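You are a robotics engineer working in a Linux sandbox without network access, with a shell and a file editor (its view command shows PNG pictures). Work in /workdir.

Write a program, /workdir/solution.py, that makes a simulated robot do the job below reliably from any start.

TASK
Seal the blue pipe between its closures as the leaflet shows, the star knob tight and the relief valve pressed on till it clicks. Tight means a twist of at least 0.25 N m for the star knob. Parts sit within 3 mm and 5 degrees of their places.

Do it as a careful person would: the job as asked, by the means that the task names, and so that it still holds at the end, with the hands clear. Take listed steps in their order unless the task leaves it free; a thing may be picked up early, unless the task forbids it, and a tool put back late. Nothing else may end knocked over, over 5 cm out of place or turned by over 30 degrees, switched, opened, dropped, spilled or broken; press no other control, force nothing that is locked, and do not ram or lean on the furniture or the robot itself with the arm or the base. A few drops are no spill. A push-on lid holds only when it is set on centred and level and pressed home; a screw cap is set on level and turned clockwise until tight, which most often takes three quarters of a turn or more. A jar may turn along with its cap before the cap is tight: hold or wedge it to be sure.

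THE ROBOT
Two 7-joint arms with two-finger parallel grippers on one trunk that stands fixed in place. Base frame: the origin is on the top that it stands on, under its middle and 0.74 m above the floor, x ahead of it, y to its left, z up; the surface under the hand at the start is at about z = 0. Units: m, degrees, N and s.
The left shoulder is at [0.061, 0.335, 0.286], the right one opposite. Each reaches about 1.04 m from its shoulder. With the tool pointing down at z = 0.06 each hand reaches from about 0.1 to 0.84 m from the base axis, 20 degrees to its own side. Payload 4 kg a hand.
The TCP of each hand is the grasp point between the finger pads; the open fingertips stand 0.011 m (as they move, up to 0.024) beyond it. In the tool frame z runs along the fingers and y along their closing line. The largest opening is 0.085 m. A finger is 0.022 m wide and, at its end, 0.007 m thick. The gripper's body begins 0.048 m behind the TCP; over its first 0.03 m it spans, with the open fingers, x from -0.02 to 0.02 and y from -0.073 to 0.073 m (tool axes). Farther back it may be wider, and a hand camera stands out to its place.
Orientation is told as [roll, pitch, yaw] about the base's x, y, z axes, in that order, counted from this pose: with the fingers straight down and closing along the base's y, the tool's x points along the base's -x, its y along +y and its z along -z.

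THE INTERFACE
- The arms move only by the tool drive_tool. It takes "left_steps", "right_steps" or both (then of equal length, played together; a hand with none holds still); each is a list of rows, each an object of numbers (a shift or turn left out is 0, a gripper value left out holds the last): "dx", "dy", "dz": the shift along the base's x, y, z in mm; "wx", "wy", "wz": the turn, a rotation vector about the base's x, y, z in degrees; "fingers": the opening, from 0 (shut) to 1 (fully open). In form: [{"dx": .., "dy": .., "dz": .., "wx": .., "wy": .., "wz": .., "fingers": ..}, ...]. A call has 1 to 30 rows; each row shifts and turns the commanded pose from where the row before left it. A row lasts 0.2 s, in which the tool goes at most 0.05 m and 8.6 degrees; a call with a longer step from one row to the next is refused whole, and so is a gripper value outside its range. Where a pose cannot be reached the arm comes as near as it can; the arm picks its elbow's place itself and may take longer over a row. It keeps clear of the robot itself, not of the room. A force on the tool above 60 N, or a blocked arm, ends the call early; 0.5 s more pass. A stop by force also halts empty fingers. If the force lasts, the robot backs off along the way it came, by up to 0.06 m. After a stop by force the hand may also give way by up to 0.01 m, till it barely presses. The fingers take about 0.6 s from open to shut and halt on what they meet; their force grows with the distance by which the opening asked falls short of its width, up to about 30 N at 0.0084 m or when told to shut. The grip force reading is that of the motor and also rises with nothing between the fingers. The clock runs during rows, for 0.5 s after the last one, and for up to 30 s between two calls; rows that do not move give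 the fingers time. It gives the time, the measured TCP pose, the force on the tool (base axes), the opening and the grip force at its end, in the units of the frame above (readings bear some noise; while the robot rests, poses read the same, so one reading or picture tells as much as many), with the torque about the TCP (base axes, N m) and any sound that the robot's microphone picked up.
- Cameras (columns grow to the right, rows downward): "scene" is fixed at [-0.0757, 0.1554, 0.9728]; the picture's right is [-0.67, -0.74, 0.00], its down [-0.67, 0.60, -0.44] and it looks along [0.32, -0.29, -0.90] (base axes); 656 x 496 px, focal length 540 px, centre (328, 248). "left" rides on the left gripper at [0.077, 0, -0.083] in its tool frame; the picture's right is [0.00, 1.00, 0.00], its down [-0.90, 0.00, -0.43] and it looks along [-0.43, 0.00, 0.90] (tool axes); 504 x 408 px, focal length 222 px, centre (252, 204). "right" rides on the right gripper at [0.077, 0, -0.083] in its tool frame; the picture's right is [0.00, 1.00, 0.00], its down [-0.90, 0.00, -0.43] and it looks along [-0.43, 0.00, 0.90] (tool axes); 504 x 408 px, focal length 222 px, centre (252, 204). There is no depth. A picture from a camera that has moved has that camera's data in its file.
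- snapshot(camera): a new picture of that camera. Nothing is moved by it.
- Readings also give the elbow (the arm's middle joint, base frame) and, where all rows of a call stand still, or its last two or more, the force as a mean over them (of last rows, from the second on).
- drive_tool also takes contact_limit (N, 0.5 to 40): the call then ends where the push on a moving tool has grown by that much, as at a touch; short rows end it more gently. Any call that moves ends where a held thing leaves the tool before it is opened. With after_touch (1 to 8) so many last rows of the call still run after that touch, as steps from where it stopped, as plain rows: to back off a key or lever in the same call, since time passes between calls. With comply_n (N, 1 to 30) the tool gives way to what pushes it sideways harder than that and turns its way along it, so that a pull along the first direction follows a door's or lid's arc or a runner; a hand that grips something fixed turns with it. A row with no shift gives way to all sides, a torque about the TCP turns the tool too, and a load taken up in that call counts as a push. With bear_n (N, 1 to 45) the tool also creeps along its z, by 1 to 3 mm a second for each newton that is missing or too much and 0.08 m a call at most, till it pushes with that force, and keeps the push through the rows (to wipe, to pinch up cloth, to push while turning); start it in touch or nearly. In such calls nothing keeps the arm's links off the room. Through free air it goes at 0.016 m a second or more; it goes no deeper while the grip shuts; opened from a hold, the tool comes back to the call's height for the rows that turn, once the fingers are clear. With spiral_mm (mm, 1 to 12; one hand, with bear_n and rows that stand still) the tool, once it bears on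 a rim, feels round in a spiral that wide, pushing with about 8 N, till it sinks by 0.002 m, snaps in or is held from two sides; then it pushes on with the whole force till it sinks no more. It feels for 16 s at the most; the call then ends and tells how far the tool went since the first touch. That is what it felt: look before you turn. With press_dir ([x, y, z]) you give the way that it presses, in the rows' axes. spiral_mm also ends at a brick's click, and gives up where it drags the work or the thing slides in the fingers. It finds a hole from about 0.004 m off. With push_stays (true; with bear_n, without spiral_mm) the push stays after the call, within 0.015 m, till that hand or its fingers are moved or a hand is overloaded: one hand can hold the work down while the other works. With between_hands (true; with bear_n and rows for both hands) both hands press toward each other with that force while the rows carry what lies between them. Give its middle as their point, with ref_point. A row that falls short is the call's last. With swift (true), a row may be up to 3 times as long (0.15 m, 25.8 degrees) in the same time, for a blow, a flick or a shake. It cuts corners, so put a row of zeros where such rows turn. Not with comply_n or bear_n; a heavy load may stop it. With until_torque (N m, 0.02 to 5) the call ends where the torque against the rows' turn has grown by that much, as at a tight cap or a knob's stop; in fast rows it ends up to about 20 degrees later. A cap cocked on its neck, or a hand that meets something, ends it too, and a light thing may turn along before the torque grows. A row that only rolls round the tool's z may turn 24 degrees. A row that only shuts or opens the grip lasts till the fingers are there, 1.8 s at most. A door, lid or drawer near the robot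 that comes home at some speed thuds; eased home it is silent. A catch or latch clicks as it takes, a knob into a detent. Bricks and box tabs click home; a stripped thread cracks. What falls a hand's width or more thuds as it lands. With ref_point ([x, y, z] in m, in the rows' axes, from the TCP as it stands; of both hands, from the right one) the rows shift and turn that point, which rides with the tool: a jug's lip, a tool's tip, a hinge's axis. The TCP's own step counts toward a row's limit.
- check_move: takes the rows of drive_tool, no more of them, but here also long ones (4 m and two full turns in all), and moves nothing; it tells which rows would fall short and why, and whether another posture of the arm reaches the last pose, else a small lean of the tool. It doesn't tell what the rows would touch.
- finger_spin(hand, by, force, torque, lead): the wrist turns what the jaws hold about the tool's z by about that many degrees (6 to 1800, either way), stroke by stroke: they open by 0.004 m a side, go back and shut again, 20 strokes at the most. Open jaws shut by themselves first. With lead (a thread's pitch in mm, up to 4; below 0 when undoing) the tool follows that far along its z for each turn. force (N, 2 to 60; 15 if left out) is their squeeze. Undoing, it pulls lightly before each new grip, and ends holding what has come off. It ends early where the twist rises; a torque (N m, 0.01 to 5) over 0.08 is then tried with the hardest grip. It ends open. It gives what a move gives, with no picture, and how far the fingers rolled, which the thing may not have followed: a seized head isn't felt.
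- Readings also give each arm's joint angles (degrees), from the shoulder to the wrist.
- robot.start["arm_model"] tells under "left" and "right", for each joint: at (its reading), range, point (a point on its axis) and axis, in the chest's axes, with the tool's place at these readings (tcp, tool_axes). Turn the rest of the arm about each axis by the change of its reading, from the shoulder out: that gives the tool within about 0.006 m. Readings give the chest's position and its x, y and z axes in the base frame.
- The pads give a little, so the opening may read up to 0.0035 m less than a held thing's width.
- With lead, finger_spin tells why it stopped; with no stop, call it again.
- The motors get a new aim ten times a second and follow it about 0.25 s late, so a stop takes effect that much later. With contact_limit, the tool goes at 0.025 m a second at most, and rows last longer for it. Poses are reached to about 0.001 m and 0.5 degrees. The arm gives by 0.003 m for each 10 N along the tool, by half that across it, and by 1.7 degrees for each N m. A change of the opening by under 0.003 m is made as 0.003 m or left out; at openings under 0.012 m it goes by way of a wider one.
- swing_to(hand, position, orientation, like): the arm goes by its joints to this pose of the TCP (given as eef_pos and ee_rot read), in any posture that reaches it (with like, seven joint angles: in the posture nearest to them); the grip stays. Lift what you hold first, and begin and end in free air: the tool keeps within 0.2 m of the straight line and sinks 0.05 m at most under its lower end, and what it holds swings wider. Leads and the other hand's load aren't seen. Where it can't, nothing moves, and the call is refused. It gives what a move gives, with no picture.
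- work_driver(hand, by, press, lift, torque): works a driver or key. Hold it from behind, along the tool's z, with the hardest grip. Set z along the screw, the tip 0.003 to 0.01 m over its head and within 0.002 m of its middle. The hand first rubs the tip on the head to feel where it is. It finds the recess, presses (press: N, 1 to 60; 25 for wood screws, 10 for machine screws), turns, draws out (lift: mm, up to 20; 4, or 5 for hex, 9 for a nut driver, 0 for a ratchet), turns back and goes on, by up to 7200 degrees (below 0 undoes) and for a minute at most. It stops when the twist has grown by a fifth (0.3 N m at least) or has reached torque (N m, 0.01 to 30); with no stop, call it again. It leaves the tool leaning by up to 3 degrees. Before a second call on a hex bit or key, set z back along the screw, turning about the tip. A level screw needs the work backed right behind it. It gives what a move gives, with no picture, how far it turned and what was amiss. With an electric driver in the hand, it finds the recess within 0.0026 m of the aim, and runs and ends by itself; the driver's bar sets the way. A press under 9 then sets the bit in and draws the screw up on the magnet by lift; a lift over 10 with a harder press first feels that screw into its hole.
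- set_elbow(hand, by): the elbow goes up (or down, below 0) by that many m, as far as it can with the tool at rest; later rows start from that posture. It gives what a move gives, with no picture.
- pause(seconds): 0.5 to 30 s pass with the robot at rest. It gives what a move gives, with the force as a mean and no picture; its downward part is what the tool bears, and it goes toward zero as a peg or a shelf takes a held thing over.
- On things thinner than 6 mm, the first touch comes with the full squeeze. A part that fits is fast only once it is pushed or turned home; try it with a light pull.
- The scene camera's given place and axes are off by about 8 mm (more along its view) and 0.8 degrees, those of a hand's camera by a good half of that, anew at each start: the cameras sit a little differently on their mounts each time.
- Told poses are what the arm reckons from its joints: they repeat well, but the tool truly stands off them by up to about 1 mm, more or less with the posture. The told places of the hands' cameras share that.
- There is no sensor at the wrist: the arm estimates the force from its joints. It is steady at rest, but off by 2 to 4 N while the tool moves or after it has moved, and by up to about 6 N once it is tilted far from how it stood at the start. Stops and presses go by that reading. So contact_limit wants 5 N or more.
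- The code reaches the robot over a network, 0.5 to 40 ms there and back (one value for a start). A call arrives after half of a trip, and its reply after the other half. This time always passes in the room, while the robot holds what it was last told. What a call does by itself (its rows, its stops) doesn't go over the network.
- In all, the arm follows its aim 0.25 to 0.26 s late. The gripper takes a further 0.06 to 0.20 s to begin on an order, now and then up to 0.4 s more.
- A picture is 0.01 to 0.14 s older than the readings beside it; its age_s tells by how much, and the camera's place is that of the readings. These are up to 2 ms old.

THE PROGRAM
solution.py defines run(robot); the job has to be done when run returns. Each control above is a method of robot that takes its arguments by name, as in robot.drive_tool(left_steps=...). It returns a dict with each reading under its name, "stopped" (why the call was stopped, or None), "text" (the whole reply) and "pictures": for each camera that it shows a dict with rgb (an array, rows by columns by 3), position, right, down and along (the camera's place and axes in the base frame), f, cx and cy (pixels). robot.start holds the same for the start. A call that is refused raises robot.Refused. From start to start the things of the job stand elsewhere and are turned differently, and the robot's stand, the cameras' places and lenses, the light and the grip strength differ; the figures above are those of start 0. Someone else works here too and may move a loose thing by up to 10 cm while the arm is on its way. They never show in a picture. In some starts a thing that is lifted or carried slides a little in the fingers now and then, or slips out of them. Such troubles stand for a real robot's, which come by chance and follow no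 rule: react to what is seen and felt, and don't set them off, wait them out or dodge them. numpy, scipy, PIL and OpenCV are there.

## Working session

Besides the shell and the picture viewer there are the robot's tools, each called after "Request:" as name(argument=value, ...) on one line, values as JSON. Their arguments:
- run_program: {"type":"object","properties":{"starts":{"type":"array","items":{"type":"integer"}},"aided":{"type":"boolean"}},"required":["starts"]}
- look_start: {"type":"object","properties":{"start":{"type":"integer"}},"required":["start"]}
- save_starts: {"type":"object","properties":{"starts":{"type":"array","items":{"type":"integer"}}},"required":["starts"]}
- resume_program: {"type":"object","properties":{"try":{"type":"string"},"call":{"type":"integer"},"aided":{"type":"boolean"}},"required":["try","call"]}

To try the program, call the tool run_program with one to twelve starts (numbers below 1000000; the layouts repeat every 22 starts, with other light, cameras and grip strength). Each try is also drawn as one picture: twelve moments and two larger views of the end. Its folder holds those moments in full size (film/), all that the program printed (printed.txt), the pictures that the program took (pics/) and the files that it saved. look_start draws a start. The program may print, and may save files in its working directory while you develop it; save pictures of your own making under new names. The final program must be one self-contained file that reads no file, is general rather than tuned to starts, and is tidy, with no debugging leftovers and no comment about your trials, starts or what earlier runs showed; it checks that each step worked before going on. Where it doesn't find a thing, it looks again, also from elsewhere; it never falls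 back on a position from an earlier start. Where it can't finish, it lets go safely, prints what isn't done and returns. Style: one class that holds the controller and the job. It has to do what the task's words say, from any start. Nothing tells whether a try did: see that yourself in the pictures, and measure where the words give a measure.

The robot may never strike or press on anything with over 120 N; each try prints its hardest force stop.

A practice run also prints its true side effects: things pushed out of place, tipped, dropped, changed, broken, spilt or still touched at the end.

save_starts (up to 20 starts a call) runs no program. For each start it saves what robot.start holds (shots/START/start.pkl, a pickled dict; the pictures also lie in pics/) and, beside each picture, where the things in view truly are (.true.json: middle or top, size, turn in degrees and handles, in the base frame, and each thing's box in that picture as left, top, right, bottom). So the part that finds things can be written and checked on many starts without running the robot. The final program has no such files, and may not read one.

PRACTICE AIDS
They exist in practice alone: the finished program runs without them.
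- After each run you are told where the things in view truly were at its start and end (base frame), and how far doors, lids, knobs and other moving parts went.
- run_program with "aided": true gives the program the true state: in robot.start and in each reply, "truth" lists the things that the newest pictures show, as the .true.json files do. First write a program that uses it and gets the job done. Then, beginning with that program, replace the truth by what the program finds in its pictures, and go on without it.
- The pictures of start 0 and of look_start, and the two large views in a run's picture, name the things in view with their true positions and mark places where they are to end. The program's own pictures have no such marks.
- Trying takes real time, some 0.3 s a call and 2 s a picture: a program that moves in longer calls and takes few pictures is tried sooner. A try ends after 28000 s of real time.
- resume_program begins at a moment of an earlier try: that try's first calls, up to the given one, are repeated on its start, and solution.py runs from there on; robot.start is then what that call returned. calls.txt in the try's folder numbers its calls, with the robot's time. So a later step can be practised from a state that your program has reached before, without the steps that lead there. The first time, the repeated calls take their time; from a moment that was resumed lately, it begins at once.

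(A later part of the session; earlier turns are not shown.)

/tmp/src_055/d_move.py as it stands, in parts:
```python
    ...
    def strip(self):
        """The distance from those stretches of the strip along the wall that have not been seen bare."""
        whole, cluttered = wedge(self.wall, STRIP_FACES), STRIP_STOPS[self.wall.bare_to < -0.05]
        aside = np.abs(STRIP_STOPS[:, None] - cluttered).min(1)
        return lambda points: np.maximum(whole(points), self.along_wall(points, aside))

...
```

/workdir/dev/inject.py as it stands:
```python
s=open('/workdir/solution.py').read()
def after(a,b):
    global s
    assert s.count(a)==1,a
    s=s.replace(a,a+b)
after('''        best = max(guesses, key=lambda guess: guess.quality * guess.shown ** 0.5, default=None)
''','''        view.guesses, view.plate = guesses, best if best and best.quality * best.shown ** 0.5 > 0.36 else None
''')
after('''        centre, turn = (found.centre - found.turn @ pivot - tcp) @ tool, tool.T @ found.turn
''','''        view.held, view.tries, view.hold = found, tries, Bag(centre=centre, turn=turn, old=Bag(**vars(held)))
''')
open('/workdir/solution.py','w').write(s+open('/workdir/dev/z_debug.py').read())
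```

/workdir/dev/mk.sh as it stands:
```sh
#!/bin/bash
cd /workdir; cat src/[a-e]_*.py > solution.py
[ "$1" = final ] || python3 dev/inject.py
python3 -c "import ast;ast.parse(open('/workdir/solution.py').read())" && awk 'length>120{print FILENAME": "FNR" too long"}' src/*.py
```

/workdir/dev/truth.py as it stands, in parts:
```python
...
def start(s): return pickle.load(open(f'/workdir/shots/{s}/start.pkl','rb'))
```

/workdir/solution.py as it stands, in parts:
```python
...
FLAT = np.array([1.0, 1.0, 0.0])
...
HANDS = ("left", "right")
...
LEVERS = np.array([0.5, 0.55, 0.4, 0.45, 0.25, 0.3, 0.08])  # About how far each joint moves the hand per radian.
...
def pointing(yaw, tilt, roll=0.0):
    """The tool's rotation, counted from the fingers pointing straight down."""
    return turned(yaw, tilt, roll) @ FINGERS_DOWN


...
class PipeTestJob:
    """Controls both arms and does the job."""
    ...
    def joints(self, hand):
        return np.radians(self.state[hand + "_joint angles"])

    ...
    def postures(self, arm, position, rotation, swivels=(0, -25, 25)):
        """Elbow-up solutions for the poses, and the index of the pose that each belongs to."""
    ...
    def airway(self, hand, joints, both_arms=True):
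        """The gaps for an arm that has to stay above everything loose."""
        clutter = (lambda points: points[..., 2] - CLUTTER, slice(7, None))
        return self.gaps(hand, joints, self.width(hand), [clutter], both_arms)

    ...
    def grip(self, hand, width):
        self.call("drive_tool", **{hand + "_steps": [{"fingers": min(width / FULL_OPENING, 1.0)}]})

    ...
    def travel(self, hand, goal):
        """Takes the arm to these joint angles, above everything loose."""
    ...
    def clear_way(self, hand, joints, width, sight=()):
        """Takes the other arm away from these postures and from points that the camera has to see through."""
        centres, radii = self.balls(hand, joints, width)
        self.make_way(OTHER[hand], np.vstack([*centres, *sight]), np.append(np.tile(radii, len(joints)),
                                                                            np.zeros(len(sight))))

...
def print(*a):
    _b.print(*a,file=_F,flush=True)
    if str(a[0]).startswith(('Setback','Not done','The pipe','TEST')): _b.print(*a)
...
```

```bash
cd /workdir; sed -n 1,330p src/a_head.py
```

```text
"""Assembles the pipe pressure test rig in the order of its leaflet.

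Parts are found by colour and measured by fitting their outlines to single pictures. The arms travel above
everything on the bench and come down only along straight lines that were checked for clearance.
Lengths are in metres, except in the tables of shapes, which are in millimetres.
"""
from contextlib import suppress
from itertools import product

import cv2
import numpy as np
from scipy.ndimage import minimum_filter1d
from scipy.spatial.transform import Rotation


class Bag:
    """A record of named values."""

    def __init__(self, **values):
        vars(self).update(values)


class Setback(Exception):
    """A step did not work out and has to be begun again."""


class NoWay(Setback):
    """An arm cannot travel to a posture. Nothing has been touched."""


# Geometry

UP = np.array([0.0, 0.0, 1.0])
FLAT = np.array([1.0, 1.0, 0.0])


def unit(vectors):
    return vectors / np.maximum(np.linalg.norm(vectors, axis=-1, keepdims=True), 1e-12)


def turned(yaw, pitch=0.0, roll=0.0):
    return Rotation.from_euler("xyz", np.stack(np.broadcast_arrays(roll, pitch, yaw), -1), degrees=True).as_matrix()


def heading(vector):
    return np.degrees(np.arctan2(vector[1], vector[0]))


def angle_between(one, other):
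    return np.degrees(np.arccos(np.clip(one @ other, -1, 1)))


def levelled(axis, rotation):
    """The rotation nearest to this one that points the axis straight up."""
    normal = np.cross(rotation @ axis, UP)
    return Rotation.from_rotvec(unit(normal) * angle_between(rotation @ axis, UP), degrees=True).as_matrix() @ rotation


def from_segment(points, start, end):
    span = np.subtract(end, start) + 1e-9
    share = np.clip(((points - start) * span).sum(-1) / (span * span).sum(-1), 0, 1)
    return np.linalg.norm(points - start - share[..., None] * span, axis=-1)


def lathe(*profile, x=0.0, y=0.0, sides=36):
    """Corners of a convex turned shape, from (radius, height) pairs."""
    angles = np.pi / 2 + np.arange(sides) * 2 * np.pi / sides
    return np.vstack([np.c_[x + r * np.cos(angles), y + r * np.sin(angles), np.full(sides, z)]
                      for r, z in profile]) / 1000


def block(xs, ys, zs):
    return np.stack(np.meshgrid(xs, ys, zs), -1).reshape(-1, 3) / 1000


def body(colour, *pieces, kind="solid"):
    """Convex pieces whose joint outline shows in pictures; other kinds are a "bore" and single "edges"."""
    return Bag(colour=colour, pieces=pieces, kind=kind)


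def drum(centre, axis, radius, length):
    """The signed distance from a cylinder, as a function of points."""
    def distance(points):
        along = (points - centre) @ axis
        across = np.sqrt(np.maximum(((points - centre) ** 2).sum(-1) - along ** 2, 0)) - radius
        along = np.abs(along) - length / 2
        return np.hypot(np.maximum(along, 0), np.maximum(across, 0)) + np.minimum(np.maximum(along, across), 0)
    return distance


def wedge(pose, faces):
    """The signed distance from a convex solid with faces (nx, ny, nz, offset), as a function of points."""
    faces = np.array(faces, float)
    return lambda points: ((points - pose.centre) @ (pose.turn @ faces[:, :3].T) - faces[:, 3]).max(-1)


# The robot

HANDS = ("left", "right")
OTHER = {"left": "right", "right": "left"}
WITHOUT_PADS, WITH_PADS = slice(38), slice(52)  # Which of an arm's balls have to keep clear of an obstacle.
FINGERS_DOWN = np.diag([-1.0, 1.0, -1.0])
FULL_OPENING = 0.085
PAD_HALF_WIDTH = 0.011
LEVERS = np.array([0.5, 0.55, 0.4, 0.45, 0.25, 0.3, 0.08])  # About how far each joint moves the hand per radian.
# The trunk as capsules (start, end, radius), and the edges of an open finger in the tool frame.
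BRACKET = ((-0.095, 0, 0.095), (0.052, 0, 0.095), 0.032)
TRUNK = [((0, 0, 0), (0, 0, 0.025), 0.051), BRACKET, ((0, 0, 0.1), (-0.165, 0, 0.71), 0.03),
         ((-0.13, -0.07, 0.82), (-0.13, 0.07, 0.82), 0.09)]
OPEN_FINGER = np.reshape([
    (-10.73, 42.6, -23.99, -10.67, 42.6, 4.99), (-5.44, 42.6, 10.9, 5.75, 42.6, 10.88),
    (10.42, 42.56, 8.31, 9.91, 48.82, 9.19), (7.06, 55.92, -4.81, 7.03, 56, -21.31),
    (10.72, 25.1, -53.58, 10.35, 33.68, -43.54), (10.38, 8.45, -48.41, 10.27, 14.87, -48.35),
    (10.39, 1.34, -50.16, 10.37, 6.84, -48.67), (10.56, 15.25, -49.05, 10.47, 15.28, -50.49),
    (8.15, 16.93, -50.02, 7.84, 20.6, -51.7), (7.4, 60.95, -31.31, 7.39, 66.32, -33.28),
    (8.52, 20.55, -52.23, 8.25, 22.91, -54.25)], (-1, 2, 3)) / 1000
OPEN_JAWS = body("dark", *OPEN_FINGER, *OPEN_FINGER[:, ::-1] * (1, -1, 1), kind="edges")


def pointing(yaw, tilt, roll=0.0):
    """The tool's rotation, counted from the fingers pointing straight down."""
    return turned(yaw, tilt, roll) @ FINGERS_DOWN


def fingertip(width):
    """How far the fingers reach beyond the TCP at this opening."""
    return 0.011 + 0.92 * (np.sqrt(0.0572 ** 2 - (width / 2 - 0.0047) ** 2) - 0.0429)


def toe(rotation, half_width):
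    """The lowest point of the shut fingers, in the tool frame."""
    return np.array([half_width * np.clip(-rotation[2, 0] / 0.1, -1, 1), 0, fingertip(0)])


def hand_balls(width):
    """Balls (x, y, z, radius) that fill the hand in the tool frame: those of the pads, and all others."""
    tip, half = fingertip(width), width / 2
    pad = [(x, half + 0.0035, tip - back, 0.0045) for x in (-0.007, 0.007) for back in (0.004, 0.016, 0.03)]
    pad += [(0, half + 0.007, tip - 0.024, 0.008)]
    side = [(0, half + 0.012, tip - 0.046, 0.016), (0, half + 0.016, tip - 0.064, 0.018), (0, 0.046, -0.075, 0.02),
            (0, 0.014, -0.068, 0.02), (0.05, 0.024, -0.172, 0.026), (-0.043, 0.008, -0.091, 0.016),
            (-0.043, 0.008, -0.107, 0.016)]
    middle = [(0.082, 0, -0.096, 0.02), (0.055, 0, -0.112, 0.012), (0.022, 0, -0.105, 0.017),
              (-0.022, 0, -0.105, 0.017), (0, 0, -0.122, 0.042), (0, 0, -0.16, 0.043), (0, 0, -0.2, 0.043),
              (0, 0, -0.24, 0.043), (0, 0, -0.275, 0.048), (0, 0, -0.31, 0.054)]
    mirror = (1, -1, 1, 1)
    return np.vstack([pad, np.multiply(pad, mirror)]), np.vstack([side, np.multiply(side, mirror), middle])


def hand_pieces(width):
    """Convex pieces of the hand, in the tool frame, that stand in its own camera's picture."""
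    tip, half = 1000 * fingertip(width), 500 * width
    pad = block((-11, 11), (half, half + 13), (tip - 38, tip))
    link = np.vstack([block((-14, 14), (half, half + 26), tip - 40), block((-19, 19), (12, 66), -66)])
    return [pad, link, pad * (1, -1, 1), link * (1, -1, 1), block((-20, 20), (-45, 45), (-70, -50))]


# The things of the job

def part(name, colour, radius, length, *pieces, bore=(), pitches=(0, 90), usual=1, spins=(0,), count=1, alike=False,
         underside=None):
    """A round part about its z axis. It rests at one of the pitches, mostly the first; alike ends may be swapped.

    Its underside may be marked by a coloured ring, which shows once that side faces the camera well enough.
    """
    bodies = [body(colour, *pieces)] + [body(colour, *bore, kind="bore")] * bool(bore)
    return Bag(name=name, colour=colour, radius=radius / 1000, length=length / 1000, bodies=bodies,
               corners=np.vstack(pieces), pitches=pitches, usual=usual, spins=spins, count=count, alike=alike,
               slender=length > 2 * radius, underside=underside)


SEAL = part("seal", "black", 20, 16, lathe((20, -8), (20, 0)), lathe((15.7, 0), (15.7, 6), (14, 8)),
            bore=(lathe((11.7, -8)), lathe((12, 8))), pitches=(0, 180, 90), usual=2, count=2)
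CORE = part("filler core", "cream", 10.5, 114, lathe((10.5, -57), (10.5, 56), (9.5, 57)), alike=True)
PIPE = part("pipe", "blue", 20, 120, lathe((20, -60), (20, 60)), alike=True)
CLOSURE = part("top closure", "red", 26, 20, lathe((26, -10), (26, 9), (25, 10)), pitches=(0, 90, 180),
               underside=Bag(colour="dark", circles=[lathe((radius, -9)) for radius in (19.5, 20.5, 21.5)],
                             beside=lathe((16, -6)), facing=0.3))
KNOB = part("star knob", "black", 19, 23, lathe((16.3, -1), (16.3, 9.4), (14.4, 11.5)), lathe((9, -11.5), (9, 0)),
            *(lathe((7.5, -1), (7.5, 9.4), (5.6, 11.5), x=-11.9, sides=16) @ turned(72 * lobe) for lobe in range(5)),
            pitches=(0, 45, 90, 180), spins=(0, 24, 48),
            underside=Bag(colour="brass", circles=[lathe((7, -11.5)), lathe((6, -8))], beside=lathe((14, 0)),
                          facing=-0.2))
VALVE_CAP = lathe((9.5, 10), (10.8, 11.3), (10.8, 18.7), (9.5, 20))
VALVE = part("relief valve", "brass", 11, 40, lathe((9.9, -20), (11.2, -18.7), (11.2, -7.3), (9.9, -6)),
             lathe((8.7, -10), (8.7, 14)), VALVE_CAP, pitches=(0, 90, 180), usual=2)
# Seen from the cap, the valve's sleeve mirrors the bench, and the valve seems to end at the sleeve's dark shoulder.
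VALVE_TO_SHOULDER = body("dark", lathe((10.5, -6), (8.7, -4), (8.7, 14)), VALVE_CAP)
PEG = part("peg", "blue", 30, 8, lathe((30, -4), (30, 4)), pitches=(0,))
PIN = Bag(radius=0.005, length=0.058)  # A cylinder about the peg's middle that takes in its pin.
PARTS = (SEAL, PEG, CORE, PIPE, CLOSURE, KNOB, VALVE)
LEANS = (35, 60, 120, 145)  # About such are the pitches of a short part that fell and leans on something.

ROD = Bag(x=-0.022, radius=0.004, top=0.187)
NIPPLE = Bag(x=0.058, radius=0.01, top=0.04)
PLATE_TOP = 0.02
PLATE_FACES = [(1, 0, 0, 0.08), (-1, 0, 0, 0.08), (0, 1, 0, 0.045), (0, -1, 0, 0.045), (0, 0, 1, PLATE_TOP)]
PLATE_HOLES = [(x, y) for x in (-70, 70) for y in (-35, 35)]
PLATE_BODIES = [body("black", *(lathe((4, 20), x=x, y=y, sides=16) for x, y in PLATE_HOLES)),
                body(None, block((-79.5, 79.5), (-44.5, 44.5), 19))]
NIPPLE_BODY = body("brass", lathe((10, 20), (10, 26), x=58, sides=6), lathe((5, 26), (5, 38), (3.5, 40), x=58))
PLATE_MARKS = [("brass", lathe((0, 28), x=58, sides=1)[0], lathe((22, 28), x=58, sides=8))] + [
    ("black", lathe((0, 20), x=x, y=y, sides=1)[0], lathe((7.5, 20), x=x, y=y, sides=8)) for x, y in PLATE_HOLES]

LEAFLET_LEAN = turned(0, 0, 60)
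LEAFLET_FACES = [(1, 0, 0, 0.21), (-1, 0, 0, 0.21), (0, 1, 0, 0.193), (*LEAFLET_LEAN[:, 2], 0), (0, 0, 1, 0.265)]
LEAFLET_SHEET = block(np.linspace(-210, 210, 8), np.linspace(0, 305, 6), 0) @ LEAFLET_LEAN.T
LEAFLET_MARKS = [(colour, LEAFLET_LEAN @ (x, y, 0) / 1000, lathe((ring, 0), x=x, y=y, sides=8) @ LEAFLET_LEAN.T)
                 for colour, x, y, ring in [
                     ("red", -51, 138, 26), ("red", 50, 105, 26), ("red", -11, 172, 16), ("red", -109, 70, 18),
                     ("blue", -109, 42, 22), ("blue", 148, 232, 22), ("blue", 120, 140, 28), ("blue", -154, 104, 24),
                     ("brass", 147, 42, 18), ("brass", 155, 140, 18), ("black", -154, 140, 22),
                     ("black", 50, 141, 20), ("black", -51, 226, 24), ("black", -113, 172, 16),
                     ("black", 92, 172, 16), ("black", -11, 262, 16), ("black", -155, 199, 24),
                     ("black", 85, 42, 28)]]
WALL_VIEWS = 10  # So many pictures settle where the wall is.
# The strip along the wall where bottles and boxes stand, and rows of spots across it.
STRIP_FACES = [(0, -1, 0, 0.15), (0, 0, 1, 0.18)]
STRIP_STOPS = np.linspace(-1.1, 1.1, 221)
STRIP_ROWS = np.array([block(1000 * stop, np.arange(-135, 0, 10), 0) for stop in STRIP_STOPS])


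# The steps and how their parts are held

CLUTTER = 0.205  # Nothing loose is higher than this.
CRUISE = 0.235  # Hands and their loads travel at least this high.
STANDOFF = 0.08  # The hands wait this far apart before and after one takes a part from the other.
TIGHTENING_TORQUE = 0.45
AROUND = np.vstack([np.zeros(3), turned([0, 180, 60, 240, 120, 300])[:, :, 0]])
SLANTS = (0, -15, 15, -30, 30, -38, 38, -45, 45, -55, 55, -65, 65)  # Below 0, the hand's camera is on the low side.
LYING_SLANTS = (90, -90, 75, -75, 105, -105)
NUDGING_TILTS = (0, -20, 20, -35, 35, -50, 50, -65, 65)
PUSHES = ((0.008, 0.055), (0.008, 0.095), (0.04, 0.125))  # The fingertips' run-up, and their whole way.
# What may have become of a part between the pads: it stayed, it slid down, or it swivelled.
SLIPS = [Bag(drop=0, swivel=0, spread=(0.0002, 0.0007, 0.0002, 0.01, 0.004), reaches=(4, 3), doubt=0)] + [
    Bag(drop=drop, swivel=0, spread=(0.0005, 0.0007, 0.002, 0.01, 0.02), reaches=(8, 4, 3), doubt=0.07)
    for drop in (0.002, 0.007, 0.013)] + [
    Bag(drop=0, swivel=swivel, spread=(0.004, 0.0007, 0.002, 0.01, 0.2), reaches=(16, 8, 4, 3), doubt=0.15)
    for swivel in (0, -30, 30)]


def task(name, kind, post, foot, width, low, deep=0, proud=0, play=0, sunk=0, catches=False, flipped=False, force=10,
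         slants=SLANTS):
    """A step of the leaflet.

    The part's foot ends at this height, and stands proud of it until it is turned or pressed home. It has this play
    on its post, and is sunk this far into a socket, on whose rim it may catch.
    It is held where it has this width, the fingers this low above its foot and this deep past its axis.
    """
    return Bag(name=name, kind=kind, post=post, foot=foot / 1000, rest=(foot + proud) / 1000, width=width / 1000,
               low=low / 1000, deep=deep / 1000, play=play / 1000, rim=(foot + sunk) / 1000 if sunk else 0,
               catches=catches, turn=turned(0, 180 * flipped), force=force, slants=slants,
               squeeze=(width - 7) / 1000 if kind is SEAL else 0)


STEPS = [task("lower seal", SEAL, ROD, foot=20, width=31.4, low=8.5, play=7, sunk=4.5, catches=True,
              slants=(-38, -45, -55, -65)),
         task("filler core", CORE, ROD, foot=20, width=21, low=98, deep=8, sunk=16),
         task("pipe", PIPE, ROD, foot=28, width=40, low=100, deep=8, play=5),
         task("upper seal", SEAL, ROD, foot=140, width=40, low=9.5, play=7, sunk=8, flipped=True),
         task("top closure", CLOSURE, ROD, foot=152, width=52, low=5),
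         task("star knob", KNOB, ROD, foot=172, width=36, low=10, proud=7, force=6, slants=(0,)),
         task("relief valve", VALVE, NIPPLE, foot=28, width=21.4, low=26, proud=5.5)]


def inverted(step):
    """The step as it would be for its part upside down."""
    if step.kind is SEAL:
        return next(other for other in STEPS if other.kind is SEAL and other is not step)
    return Bag(**{**vars(step), "turn": turned(0, 180), "low": 0.003 if step.kind is KNOB else step.low})


def lies(turn):
    """Whether a part that is turned so rests on its side or leans."""
    return abs(turn[2, 2]) < 0.97


def hold_for(step, hand, slant, lying=False):
    """The part's pose in the tool frame at which the tool has this slant once the part is upright.

    A slender part that is lying is taken so that the fingers clear the bench.
    """
    kind, tip, upright = step.kind, fingertip(step.width), pointing(0, slant)
    if lying and kind.slender:
        sine, cosine = np.abs(upright[2, [2, 0]])
        anchor = np.array([0, 0, tip - min((kind.radius - 0.002 - PAD_HALF_WIDTH * sine) / cosine, 0.008)])
        height = kind.length - 0.014
    else:
        anchor = np.array([0 if step.deep else -0.008 * np.clip(slant / 20, -1, 1), 0, tip - step.deep])
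        lowest = min(upright[2] @ (x, 0, tip) for x in (-PAD_HALF_WIDTH, PAD_HALF_WIDTH))
        height = step.low + upright[2] @ anchor - lowest
    return Bag(hand=hand, centre=anchor + (kind.length / 2 - height) * upright[2], turn=upright.T @ step.turn)


def stances(thing, top, slant):
    """The tool's rotations for taking a thing whose top points this way with such a slant.

    An upright star knob is taken with one lobe on one pad and two on the other.
    """
    if not lies(thing.turn):
        return pointing(heading(thing.turn[:, 0]) + np.arange(90, 450, 36 if thing.kind is KNOB else 15), slant)
    tilts = slant + np.array([1, -1]) * angle_between(top, UP)
    return pointing(heading(top) + np.array([0, 180]), tilts)[np.abs(tilts) < 58]


def righted(hold, goal, rotation):
    """The tool's rotation nearest to this one at which the held part stands or lies as at the goal."""
    axis = hold.turn[:, 2]
    return levelled(unit(axis * axis[2] - UP) if lies(goal.turn) else axis * goal.turn[2, 2], rotation)


def pushing(start, shift, run_up, cost):
    """A stroke of the fingertips against a part's side. They come down at its start, counted from the part's middle."""
    return Bag(presses=False, starts=[start], shift=shift, effect=shift - run_up * unit(shift), entry=start,
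               sweep=shift, cost=cost)


def pressing(starts, shift, cost):
    """Strokes over a part's top. The fingertips come down where they end, so that they get in under an overhang."""
    entry = starts[-1] + shift
    return Bag(presses=True, starts=starts, shift=shift, effect=shift, entry=entry, sweep=starts[0] - entry, cost=cost)


def bulk(thing, margin=0.0):
    """The signed distance from a part, as a function of points."""
    return drum(thing.centre, thing.turn[:, 2], thing.kind.radius + margin, thing.kind.length)


def on_spot(kind, spot, turn):
    """The pose of a part that rests so on the bench."""
```

```bash
cd /workdir; cat > dev/z_probe2.py <<'EOF'


# ---- test: how near the shoulders does swing_to let the hand come
def _assemble(s,step):
    rng=np.random.default_rng(int(1e4*abs(s.robot.start['left_eef_pos'][0])))
    for hand,near,width in [(h,n,w) for h in HANDS for n in HANDS for w in (.085,.04)]:
        s.grip(hand,width); n=30000
        P=s.arms[near].shoulder*FLAT+rng.uniform([-.05,-.17,.24],[.2,.17,.33],(n,3)); R=pointing(rng.uniform(0,360,n),rng.uniform(-60,60,n))
        J,_=s.postures(s.arms[hand],P,R); J=J[:4000]; G=s.airway(hand,J,False)
        ok=(G[:,:3].min(1)>.02)&(G[:,3:].min(1)>-.008)&(G[:,3:].min(1)<.022); J=J[ok]
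        for k in range(9):
            if not len(J): break
            i=(np.abs(J-s.joints(hand))@LEVERS+rng.random(len(J))*.5).argmin(); j=J[i]; J=J[np.abs(J-j)@LEVERS>.08]
            try:
                s.clear_way(hand,j[None],width); g=s.airway(hand,j[None])[0]; g0=s.airway(hand,j[None],False)[0]
                s.travel(hand,j); r='ok'
            except Setback as e: r=str(e)[:22]
            print('PROBE',hand,near,width,r,'|',1000*g[3:],'%.0f'%(1000*g0[-1]),'| reached',1000*s.airway(hand,s.joints(hand)[None])[0,3:].min())
    raise SystemExit
PipeTestJob.assemble=_assemble
_run2=_run
def _run(robot):
    try: _run2(robot)
    except SystemExit: pass
EOF
dev/mk.sh; cat dev/z_probe2.py >> solution.py
```

```text
(no output)
```

Request:
run_program(starts=[3,8], aided=true)

```text
start 3: the program ran to its end; ended at 183 s after 122 calls; force stops 0; side effects: none; picture: runs/058_start3/film.png
truly, at the start (base frame, m): bottom closure middle [0.27, -0.331, 0.094], turned 102.0 degrees; pipe seal middle [0.142, -0.236, 0.008], turned -107.0 degrees; filler core middle [0.175, -0.117, 0.065], turned -59.0 degrees; test pipe middle [0.059, -0.143, 0.06], turned -29.0 degrees; pipe seal middle [0.36, -0.502, 0.008], turned -64.0 degrees; top closure middle [0.417, -0.557, 0.01], turned -21.0 degrees; star knob middle [0.425, -0.392, 0.012], turned -25.0 degrees; relief valve middle [0.439, -0.47, 0.011], turned 23.0 degrees; leaflet middle [0.431, -0.103, 0.133], turned -35.0 degrees
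truly, at the end (base frame, m): bottom closure middle [0.27, -0.331, 0.094], turned 102.0 degrees; pipe seal middle [0.142, -0.236, 0.008], turned -107.0 degrees; filler core middle [0.175, -0.117, 0.065], turned -59.0 degrees; test pipe middle [0.059, -0.143, 0.06], turned -29.0 degrees; pipe seal middle [0.36, -0.502, 0.008], turned -64.0 degrees; top closure middle [0.417, -0.557, 0.01], turned -21.0 degrees; star knob middle [0.425, -0.392, 0.012], turned -25.0 degrees; relief valve middle [0.439, -0.47, 0.011], turned 23.0 degrees; core peg middle [0.175, -0.117, 0.016], turned -59.0 degrees; leaflet middle [0.431, -0.103, 0.133], turned -35.0 degrees

start 8: the program ran to its end; ended at 234 s after 169 calls; force stops 0; side effects: none; picture: runs/058_start8/film.png
truly, at the start (base frame, m): bottom closure middle [0.265, -0.132, 0.094], turned -154.0 degrees; pipe seal middle [0.223, 0.007, 0.008], turned 155.0 degrees; test pipe middle [0.089, 0.216, 0.06], turned -115.0 degrees; pipe seal middle [0.039, -0.196, 0.008], turned -97.0 degrees; top closure middle [0.182, -0.377, 0.01], turned -54.0 degrees; star knob middle [0.263, -0.258, 0.012], turned -111.0 degrees; relief valve middle [0.179, -0.262, 0.02], turned -86.0 degrees; leaflet middle [0.482, -0.092, 0.133], turned -87.0 degrees; reagent bottle middle [0.59, -0.54, 0.078], turned -105.0 degrees; retain box middle [0.59, -0.72, 0.038], turned -93.0 degrees
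truly, at the end (base frame, m): bottom closure middle [0.265, -0.132, 0.094], turned -154.0 degrees; pipe seal middle [0.223, 0.007, 0.008], turned 155.0 degrees; filler core middle [0.14, 0.079, 0.065], turned -103.0 degrees; test pipe middle [0.089, 0.216, 0.06], turned -115.0 degrees; pipe seal middle [0.039, -0.196, 0.008], turned -97.0 degrees; top closure middle [0.182, -0.377, 0.01], turned -54.0 degrees; star knob middle [0.263, -0.258, 0.012], turned -111.0 degrees; relief valve middle [0.179, -0.262, 0.02], turned -86.0 degrees; core peg middle [0.14, 0.079, 0.016], turned -103.0 degrees
```

```bash
cd /workdir; cat runs/058_start3/debug.txt runs/058_start8/debug.txt | grep PROBE | python3 -c "
import sys,re
rows=[]
for l in sys.stdin:
    a,b,c=l.split('|'); v=[float(x) for x in re.findall(r'-?\d+\.?\d*',b)]
    g=v[:-1]; names=['foot','brk','mast','head','colL','colR','upper','other']
    k=min(range(len(g)),key=lambda i:g[i])
    rows.append((a.split()[1]==a.split()[2],g[k],a.strip()[6:],names[k],g[4:],c.strip()))
for r in sorted(rows): print('%6.1f'%r[1],r[2].ljust(42),r[3],r[4],r[5])
"
```

```text
 -35.3 left right 0.04 ok                         other [346.4, 18.0, 168.6, -35.3] reached -35.841277518892625
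 -30.9 right left 0.085 it found no way there;    other [46.7, 372.5, 168.5, -30.9] reached 22.43174400090537
 -30.2 right left 0.04 it found no way there;     other [56.2, 383.7, 168.5, -30.2] reached 8.499963919301342
 -20.0 right left 0.04 it found no way there;     other [30.9, 394.9, 168.5, -20.0] reached -20.728160042154272
 -12.3 right left 0.085 ok                        other [49.7, 373.1, 168.5, -12.3] reached -11.277072768565114
 -11.4 right left 0.04 ok                         other [69.5, 365.9, 168.5, -11.4] reached -10.32194107912067
 -10.7 right left 0.085 ok                        other [53.6, 381.7, 168.5, -10.7] reached -9.858423228027199
  -5.7 right left 0.04 ok                         other [66.7, 366.6, 168.5, -5.7] reached -6.637504544984782
  -5.7 right left 0.04 there is no free way f     other [66.7, 366.6, 168.5, -5.7] reached -6.637504544984782
  -5.7 right left 0.04 there is no free way f     other [66.7, 366.6, 168.5, -5.7] reached -6.637504544984782
  -5.7 right left 0.04 there is no free way f     other [66.7, 366.6, 168.5, -5.7] reached -6.637504544984782
  -5.7 right left 0.04 there is no free way f     other [66.7, 366.6, 168.5, -5.7] reached -6.637504544984782
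  -5.7 right left 0.04 there is no free way f     other [66.7, 366.6, 168.5, -5.7] reached -6.637504544984782
  -5.7 right left 0.04 there is no free way f     other [66.7, 366.6, 168.5, -5.7] reached -6.637504544984782
  -1.0 left right 0.085 ok                        other [336.4, 29.1, 168.6, -1.0] reached -1.35932870529026
   1.7 left right 0.085 ok                        other [321.4, 22.8, 168.3, 1.7] reached 0.9212415924662216
   2.2 right left 0.04 it found no way there;     colL [2.2, 397.8, 168.5, 4.9] reached -13.24489526109086
   3.7 right left 0.085 it found no way there;    mast [34.7, 364.4, 168.5, 20.7] reached 7.875025274238653
   6.0 left right 0.085 ok                        other [345.8, 49.2, 168.6, 6.0] reached 5.375070775834063
   7.4 right left 0.085 ok                        colL [7.4, 358.0, 168.5, 9.9] reached 7.875025274238653
  13.0 left right 0.04 ok                         other [345.3, 53.1, 168.6, 13.0] reached 13.26243386060679
  13.0 left right 0.085 ok                        other [313.3, 18.5, 166.1, 13.0] reached 12.242567360943209
  13.0 right left 0.04 ok                         other [62.1, 398.3, 168.5, 13.0] reached 13.978473668301211
  13.3 left right 0.04 ok                         other [334.1, 24.3, 168.6, 13.3] reached 12.860893128840832
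  13.5 right left 0.04 ok                         other [46.5, 396.7, 168.5, 13.5] reached 13.797438237870677
  13.8 right left 0.085 ok                        colL [13.8, 358.5, 168.5, 14.8] reached 13.820613792835001
  14.6 right left 0.085 ok                        other [46.3, 371.9, 168.5, 14.6] reached 15.219966974300114
  15.0 right left 0.085 ok                        other [24.5, 357.7, 168.5, 15.0] reached 14.654881687850036
  15.3 left right 0.04 ok                         other [355.3, 44.1, 168.6, 15.3] reached 16.567916567899097
  16.7 left right 0.04 ok                         other [362.9, 47.9, 168.6, 16.7] reached 15.98244200120178
  16.7 left right 0.085 ok                        other [343.3, 52.3, 168.6, 16.7] reached 16.24716767132628
  17.2 left right 0.04 ok                         other [357.6, 53.9, 168.6, 17.2] reached 17.702981448611716
  17.7 left right 0.04 ok                         other [360.9, 32.4, 168.6, 17.7] reached 18.07827646899763
  17.9 left right 0.04 ok                         other [355.8, 67.2, 168.6, 17.9] reached 18.67012878321337
  18.5 left right 0.085 ok                        other [338.6, 28.5, 168.6, 18.5] reached 18.730125155597708
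  19.0 right left 0.085 ok                        other [55.5, 383.5, 168.5, 19.0] reached 18.49677449113143
  19.1 right left 0.04 ok                         other [69.5, 385.2, 168.5, 19.1] reached 18.736816119502826
  19.5 left right 0.04 ok                         other [353.0, 54.6, 168.6, 19.5] reached 20.60406186672612
  20.3 left right 0.085 ok                        other [304.9, 35.9, 161.6, 20.3] reached 20.41564670314936
  20.4 left right 0.085 ok                        other [331.8, 33.9, 168.6, 20.4] reached 19.761248234967056
  21.2 left right 0.085 ok                        other [328.3, 57.0, 168.6, 21.2] reached 21.178954826085736
  21.3 right left 0.04 ok                         other [43.0, 364.5, 168.5, 21.3] reached 21.273560411800485
  21.6 right left 0.085 ok                        other [58.1, 371.8, 168.5, 21.6] reached 22.563032596687243
  21.9 left right 0.085 ok                        other [343.6, 48.7, 168.6, 21.9] reached 20.50582554055942
  22.5 left right 0.085 ok                        other [339.1, 49.9, 168.6, 22.5] reached 22.69805000047865
  22.7 left right 0.085 ok                        other [340.0, 58.3, 168.6, 22.7] reached 23.766520953831588
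  23.1 right left 0.085 ok                        colL [23.1, 367.2, 168.5, 25.2] reached 23.360968399375697
  24.7 right left 0.085 ok                        other [68.9, 371.1, 168.5, 24.7] reached 25.097076842698275
  24.8 left right 0.085 ok                        other [331.9, 73.0, 168.6, 24.8] reached 24.273615661912807
  25.3 right left 0.04 ok                         other [62.9, 395.4, 168.5, 25.3] reached 25.587165314782702
  25.9 right left 0.085 ok                        other [44.5, 376.5, 168.5, 25.9] reached 26.213452237875142
  26.1 left right 0.04 ok                         other [356.4, 47.6, 168.6, 26.1] reached 26.926096813429425
  27.1 left right 0.04 ok                         other [352.3, 58.3, 168.6, 27.1] reached 27.262569495847163
  27.4 left right 0.04 ok                         other [339.4, 55.7, 168.6, 27.4] reached 27.46307728299952
  27.5 right left 0.085 ok                        other [49.5, 386.0, 168.5, 27.5] reached 27.26819049235208
  27.8 left right 0.085 ok                        other [331.8, 73.6, 168.6, 27.8] reached 28.09037638731699
  28.8 right left 0.085 ok                        other [49.6, 354.1, 168.5, 28.8] reached 29.797406832653174
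  29.0 left right 0.04 ok                         other [353.3, 51.3, 168.6, 29.0] reached 29.37504473931702
  29.9 right left 0.085 ok                        other [78.1, 385.2, 168.5, 29.9] reached 30.794839571244548
  30.0 left right 0.085 ok                        other [312.9, 56.3, 166.0, 30.0] reached 29.817288629625384
  30.0 right left 0.04 ok                         other [63.4, 386.3, 168.5, 30.0] reached 31.01206117750172
  30.1 left right 0.04 ok                         other [352.2, 49.8, 168.6, 30.1] reached 29.839718540231853
  30.4 left right 0.04 ok                         other [359.6, 62.8, 168.6, 30.4] reached 30.302842479067927
  30.7 right left 0.04 ok                         other [57.4, 389.3, 168.5, 30.7] reached 30.542178326512964
  31.1 left right 0.04 ok                         other [364.1, 56.2, 168.6, 31.1] reached 31.681981011338657
  32.3 right left 0.085 ok                        other [49.9, 374.2, 168.5, 32.3] reached 31.873785714067772
  32.9 left right 0.04 ok                         other [352.3, 56.3, 168.6, 32.9] reached 32.87578269328868
  34.0 left right 0.085 ok                        other [331.7, 74.1, 168.6, 34.0] reached 34.1019892789179
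  35.8 right left 0.085 ok                        other [53.5, 354.9, 168.5, 35.8] reached 36.25313967121281
  43.1 left right 0.085 ok                        other [304.7, 67.9, 161.5, 43.1] reached 43.33444844280849
  44.0 left right 0.085 ok                        other [309.7, 45.9, 164.5, 44.0] reached 44.32506479660234
  45.8 left right 0.04 ok                         other [354.7, 66.4, 168.6, 45.8] reached 46.255881346885026
  -7.4 left left 0.04 it found no way there;      upper [-6.3, 534.8, -7.4, 514.6] reached 1.1567574766720503
  -6.0 left left 0.04 ok                          colL [-6.0, 258.1, -2.9, 234.9] reached -6.225762856860641
  -5.6 right right 0.085 ok                       mast [235.6, 72.4, 49.3, 89.9] reached -5.727606727100883
  -5.4 right right 0.085 it found no way there;   upper [464.6, 9.3, -5.4, 277.2] reached 7.062946098560591
  -4.7 left left 0.085 it found no way there;     colL [-4.7, 397.4, 0.3, 349.1] reached 2.3688892440226414
  -4.5 left left 0.085 ok                         upper [-0.8, 388.8, -4.5, 336.0] reached -4.830198348627205
  -4.1 right right 0.04 ok                        colR [338.9, -4.1, 14.2, 223.4] reached -4.248901329241432
  -3.7 left left 0.04 ok                          colL [-3.7, 531.7, 0.3, 509.2] reached -4.273830958897482
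  -3.3 left left 0.04 ok                          colL [-3.3, 564.2, -0.2, 534.7] reached -3.9819204486346296
  -3.1 right right 0.04 ok                        colR [488.5, -3.1, 0.9, 308.6] reached -3.2035327545504586
  -3.0 left left 0.085 ok                         upper [10.1, 366.5, -3.0, 303.7] reached -3.420928295223641
  -2.7 right right 0.04 it found no way there;    colR [355.8, -2.7, -2.7, 255.9] reached 8.698371725985782
  -2.6 right right 0.04 ok                        colR [393.1, -2.6, 3.0, 272.4] reached -2.6302077920570683
  -2.3 left left 0.085 ok                         colL [-2.3, 411.0, -0.1, 353.9] reached -2.234575285903172
  -2.1 left left 0.085 ok                         colL [-2.1, 437.4, 1.9, 372.1] reached -2.2733466796747983
  -2.0 right right 0.085 ok                       upper [275.7, 0.1, -2.0, 156.8] reached -1.7997293003825936
  -1.6 left left 0.085 ok                         colL [-1.6, 488.0, 2.2, 442.8] reached -1.8570397469596518
  -1.6 right right 0.04 it found no way there;    colR [525.6, -1.6, 2.4, 334.3] reached -3.2035327545504586
  -1.0 right right 0.04 it found no way there;    colR [461.8, -1.0, 3.0, 305.4] reached 18.2561672551238
  -1.0 right right 0.04 ok                        colR [372.1, -1.0, 8.3, 239.4] reached -1.5478093902673504
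  -0.5 left left 0.04 it found no way there;      colL [-0.5, 403.7, 2.3, 363.5] reached 10.988993710285166
  -0.0 left left 0.04 it found no way there;      colL [-0.0, 550.1, 4.0, 525.1] reached 0.7430344399254607
   0.5 right right 0.085 ok                       mast [287.7, 24.0, 25.6, 153.9] reached 2.149832074718207
   0.8 left left 0.085 it found no way there;     upper [5.5, 427.8, 0.8, 408.7] reached 10.488897180377862
   1.1 left left 0.085 ok                         colL [1.1, 448.1, 5.1, 428.1] reached 0.9207774451132911
   1.6 left left 0.04 ok                          colL [1.6, 341.7, 3.5, 301.6] reached 1.9222465373251798
   1.6 left left 0.085 ok                         colL [1.6, 409.0, 1.8, 338.5] reached 1.9229972538269344
   1.9 left left 0.085 ok                         upper [2.1, 484.7, 1.9, 461.6] reached 2.197947248593769
   2.4 left left 0.085 ok                         colL [2.4, 414.6, 6.4, 369.1] reached 2.3688892440226414
   2.7 left left 0.04 ok                          colL [2.7, 595.9, 4.9, 509.5] reached 2.110402365448717
   2.7 right right 0.085 ok                       colR [446.9, 2.7, 6.4, 188.3] reached 2.149573897818856
   3.0 right right 0.085 ok                       mast [236.2, 61.0, 66.1, 205.2] reached 3.6677366064028902
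   3.4 right right 0.085 ok                       mast [215.2, 77.6, 63.1, 175.9] reached 2.216711041486171
   4.3 left left 0.085 ok                         upper [14.1, 504.5, 4.3, 482.8] reached 4.477757725064056
   6.4 left left 0.04 ok                          colL [6.4, 500.4, 12.6, 477.5] reached 5.853783846381633
   6.8 right right 0.04 ok                        upper [505.0, 16.9, 6.8, 258.3] reached 7.608357659021507
   7.9 right right 0.04 ok                        colR [319.8, 7.9, 12.0, 189.4] reached 7.787473343030621
   8.2 right right 0.04 ok                        colR [506.0, 8.2, 12.2, 251.4] reached 7.667259881667637
   8.7 left left 0.04 ok                          colL [8.7, 551.1, 12.7, 516.7] reached 8.9413284627642
   9.5 right right 0.085 ok                       upper [440.9, 23.5, 9.5, 197.3] reached 8.609292854188093
   9.8 right right 0.04 ok                        colR [527.7, 9.8, 13.8, 252.4] reached 8.927882816672062
   9.9 right right 0.04 ok                        colR [470.7, 9.9, 12.8, 266.7] reached 9.581952457254586
  10.1 left left 0.085 it found no way there;     upper [14.8, 394.9, 10.1, 385.6] reached 9.553493548571822
  10.3 left left 0.04 ok                          colL [10.3, 415.8, 13.3, 361.3] reached 10.988993710285166
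  10.6 right right 0.04 ok                        colR [308.6, 10.6, 15.0, 190.1] reached 11.001514019183423
  10.7 left left 0.04 ok                          colL [10.7, 572.5, 14.7, 530.6] reached 10.503118619208635
  10.9 right right 0.085 ok                       upper [309.5, 18.6, 10.9, 186.4] reached 10.779518966937303
  11.0 left left 0.085 ok                         colL [11.0, 436.8, 14.5, 410.5] reached 10.775626993177106
  11.0 right right 0.085 ok                       colR [283.1, 11.0, 25.2, 179.2] reached 9.948389685051156
  11.8 right right 0.04 ok                        colR [354.6, 11.8, 19.3, 230.0] reached 11.750323140516993
  11.9 right right 0.085 ok                       upper [275.5, 14.7, 11.9, 172.1] reached 11.26685939491768
  12.0 right right 0.04 it found no way there;    upper [377.9, 25.6, 12.0, 244.6] reached 35.31702142577436
  12.5 left left 0.085 ok                         colL [12.5, 482.3, 16.6, 458.5] reached 12.14121974396734
  12.9 left left 0.04 ok                          colL [12.9, 318.2, 18.2, 269.0] reached 12.229794957613782
  13.1 right right 0.085 ok                       colR [450.5, 13.1, 17.1, 229.1] reached 12.611200196812153
  13.2 left left 0.04 ok                          colL [13.2, 467.0, 16.7, 445.2] reached 13.17207871856399
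  13.4 left left 0.04 ok                          colL [13.4, 274.4, 13.9, 233.3] reached 13.6412021396701
  13.4 left left 0.085 ok                         colL [13.4, 484.4, 17.4, 460.0] reached 13.523334462904199
  14.8 left left 0.085 ok                         colL [14.8, 461.8, 18.8, 430.7] reached 14.44094286133732
  16.3 right right 0.085 ok                       colR [338.8, 16.3, 18.0, 189.5] reached 16.66442944277374
  16.4 right right 0.085 ok                       colR [449.1, 16.4, 20.4, 255.7] reached 15.707684429556112
  17.1 right right 0.085 ok                       upper [387.0, 41.0, 17.1, 207.1] reached 16.541530509003998
  17.7 left left 0.04 ok                          colL [17.7, 332.8, 19.3, 267.6] reached 17.125297245475306
  18.0 right right 0.085 ok                       upper [283.7, 25.4, 18.0, 188.2] reached 17.456670321680726
  18.1 right right 0.04 ok                        colR [456.9, 18.1, 22.1, 263.9] reached 18.2561672551238
  18.2 right right 0.04 ok                        upper [446.1, 25.7, 18.2, 245.0] reached 19.104402279279434
  18.9 left left 0.04 ok                          colL [18.9, 321.5, 22.3, 283.2] reached 19.07199658242445
  19.5 right right 0.085 ok                       upper [372.2, 34.2, 19.5, 227.4] reached 19.55333284267554
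  19.9 right right 0.04 ok                        colR [320.5, 19.9, 31.9, 195.8] reached 20.590781884495215
  20.4 left left 0.04 ok                          colL [20.4, 328.3, 25.2, 269.7] reached 20.74517421323496
  21.7 left left 0.085 ok                         colL [21.7, 455.3, 25.7, 427.2] reached 21.928115956103138
  21.7 right right 0.085 ok                       upper [272.7, 39.1, 21.7, 160.6] reached 21.42931738817789
```

View /workdir/runs/055_start113/film.png

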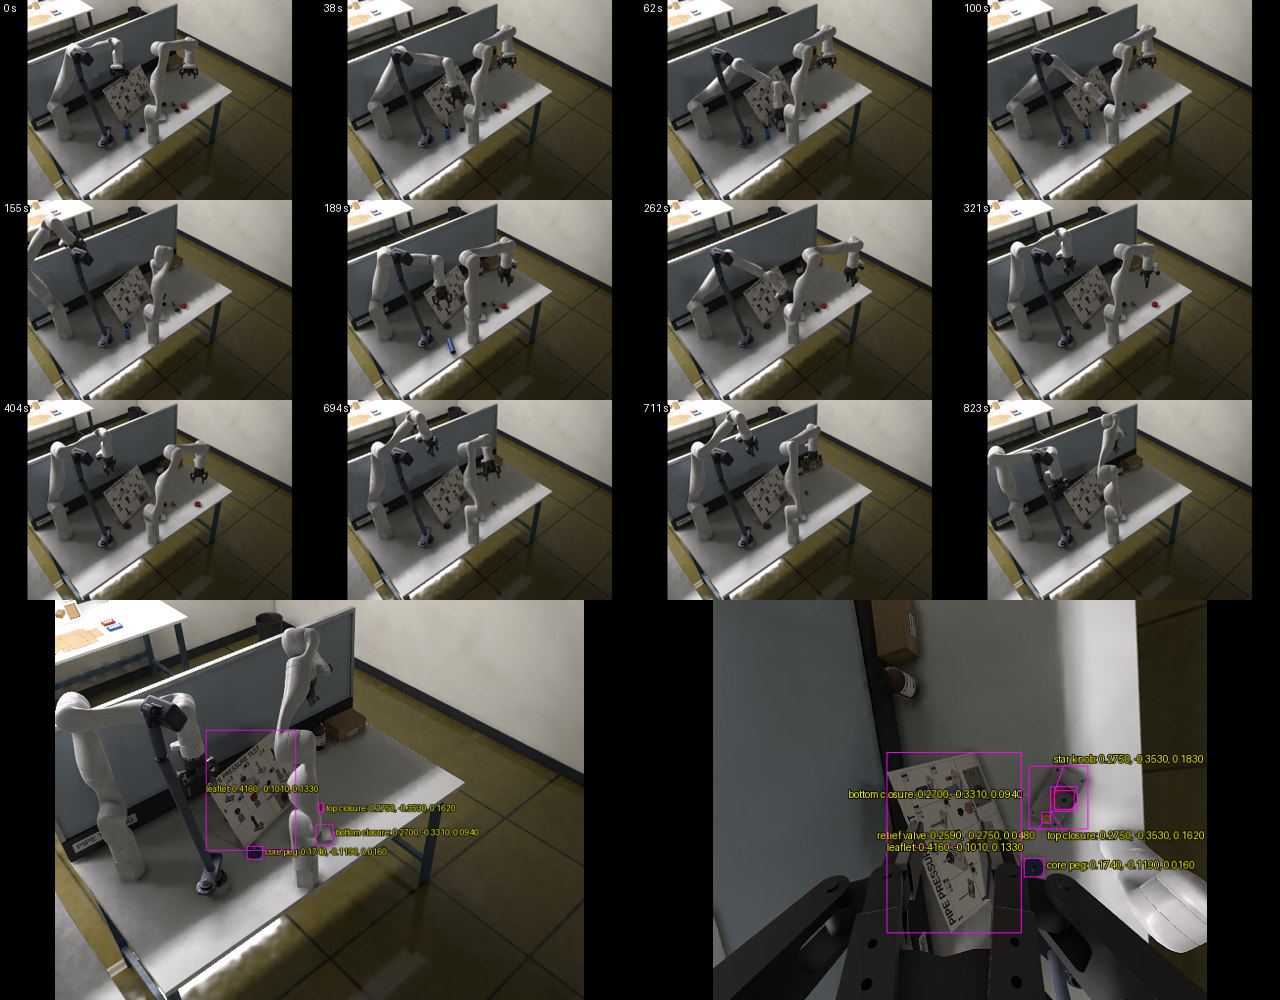

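```bash
cd /workdir; cat runs/055_start113/printed.txt; ls runs/055_start113/film runs/055_start113/pics | head -150 | tr '\n' ' '; cat dev/m3.py
```

```text
Setback: the seal is not where it was
Setback: the seal slipped out of the hand
Setback: the pipe slipped out of the hand
Setback: the top closure is not where it was
Setback: the top closure slipped out of the hand
Setback: the top closure slipped out of the hand
Setback: the top closure slipped out of the hand
Setback: the relief valve slipped out of the hand
The pipe is sealed, the star knob is tight and the relief valve is on.
runs/055_start113/film: 00_0s.png 01_38s.png 02_62s.png 03_100s.png 04_155s.png 05_189s.png 06_262s.png 07_321s.png 08_404s.png 09_694s.png 10_711s.png 11_823s.png  runs/055_start113/pics: 000_left.json 000_left.png 000_right.json 000_right.png 000_scene.json 000_scene.png 006_left.json 006_left.png 011_left.json 011_left.png 018_left.json 018_left.png 021_left.json 021_left.png 024_left.json 024_left.png 027_scene.json 027_scene.png 030_left.json 030_left.png 035_left.json 035_left.png 037_left.json 037_left.png 040_left.json 040_left.png 043_left.json 043_left.png 046_left.json 046_left.png 051_left.json 051_left.png 054_left.json 054_left.png 058_left.json 058_left.png 061_left.json 061_left.png 064_left.json 064_left.png 069_left.json 069_left.png 072_left.json 072_left.png 078_left.json 078_left.png 086_right.json 086_right.png 088_right.json 088_right.png 091_right.json 091_right.png 094_right.json 094_right.png 097_right.json 097_right.png 101_right.json 101_right.png 103_right.json 103_right.png 106_right.json 106_right.png 109_right.json 109_right.png 115_left.json 115_left.png 117_left.json 117_left.png 121_left.json 121_left.png 123_left.json 123_left.png 132_scene.json 132_scene.png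 138_left.json 138_left.png 144_left.json 144_left.png 146_left.json 146_left.png 149_left.json 149_left.png 152_left.json 152_left.png 158_left.json 158_left.png 165_left.json 165_left.png 169_left.json 169_left.png 171_left.json 171_left.png 177_left.json 177_left.png 182_right.json 182_right.png 185_right.json 185_right.png 188_right.json 188_right.png 190_right.json 190_right.png 193_right.json 193_right.png 196_right.json 196_right.png 198_right.json 198_right.png 200_right.json 200_right.png 203_right.json 203_right.png 208_right.json 208_right.png 210_right.json 210_right.png 213_right.json 213_right.png 215_right.json 215_right.png 218_scene.json 218_scene.png 220_right.json 220_right.png 223_right.json 223_right.png 225_right.json 225_right.png 228_right.json 228_right.png 231_right.json 231_right.png 236_scene.json 236_scene.png 238_right.json import sys,glob,cv2,numpy as np
run=glob.glob('/workdir/runs/*'+sys.argv[1])[-1]; a,b=int(sys.argv[2]),int(sys.argv[3]); crop=len(sys.argv)>4
fs=[f for f in sorted(glob.glob(run+'/pics/*.png')) if a<=int(f.split('/')[-1][:3])<=b]
T=[]
for f in fs:
    im=cv2.imread(f); im=cv2.resize(im,(504,408))
    if crop: im=cv2.resize(im[110:314,126:378],(504,408),interpolation=cv2.INTER_CUBIC)
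    im=cv2.resize(im,(378,306),interpolation=cv2.INTER_AREA); cv2.putText(im,f.split('/')[-1][:-4],(4,16),0,.55,(0,255,0),1); T.append(im)
while len(T)%4: T.append(0*T[0])
cv2.imwrite('/tmp/w.png',np.vstack([np.hstack(T[i:i+4]) for i in range(0,len(T),4)]))
```

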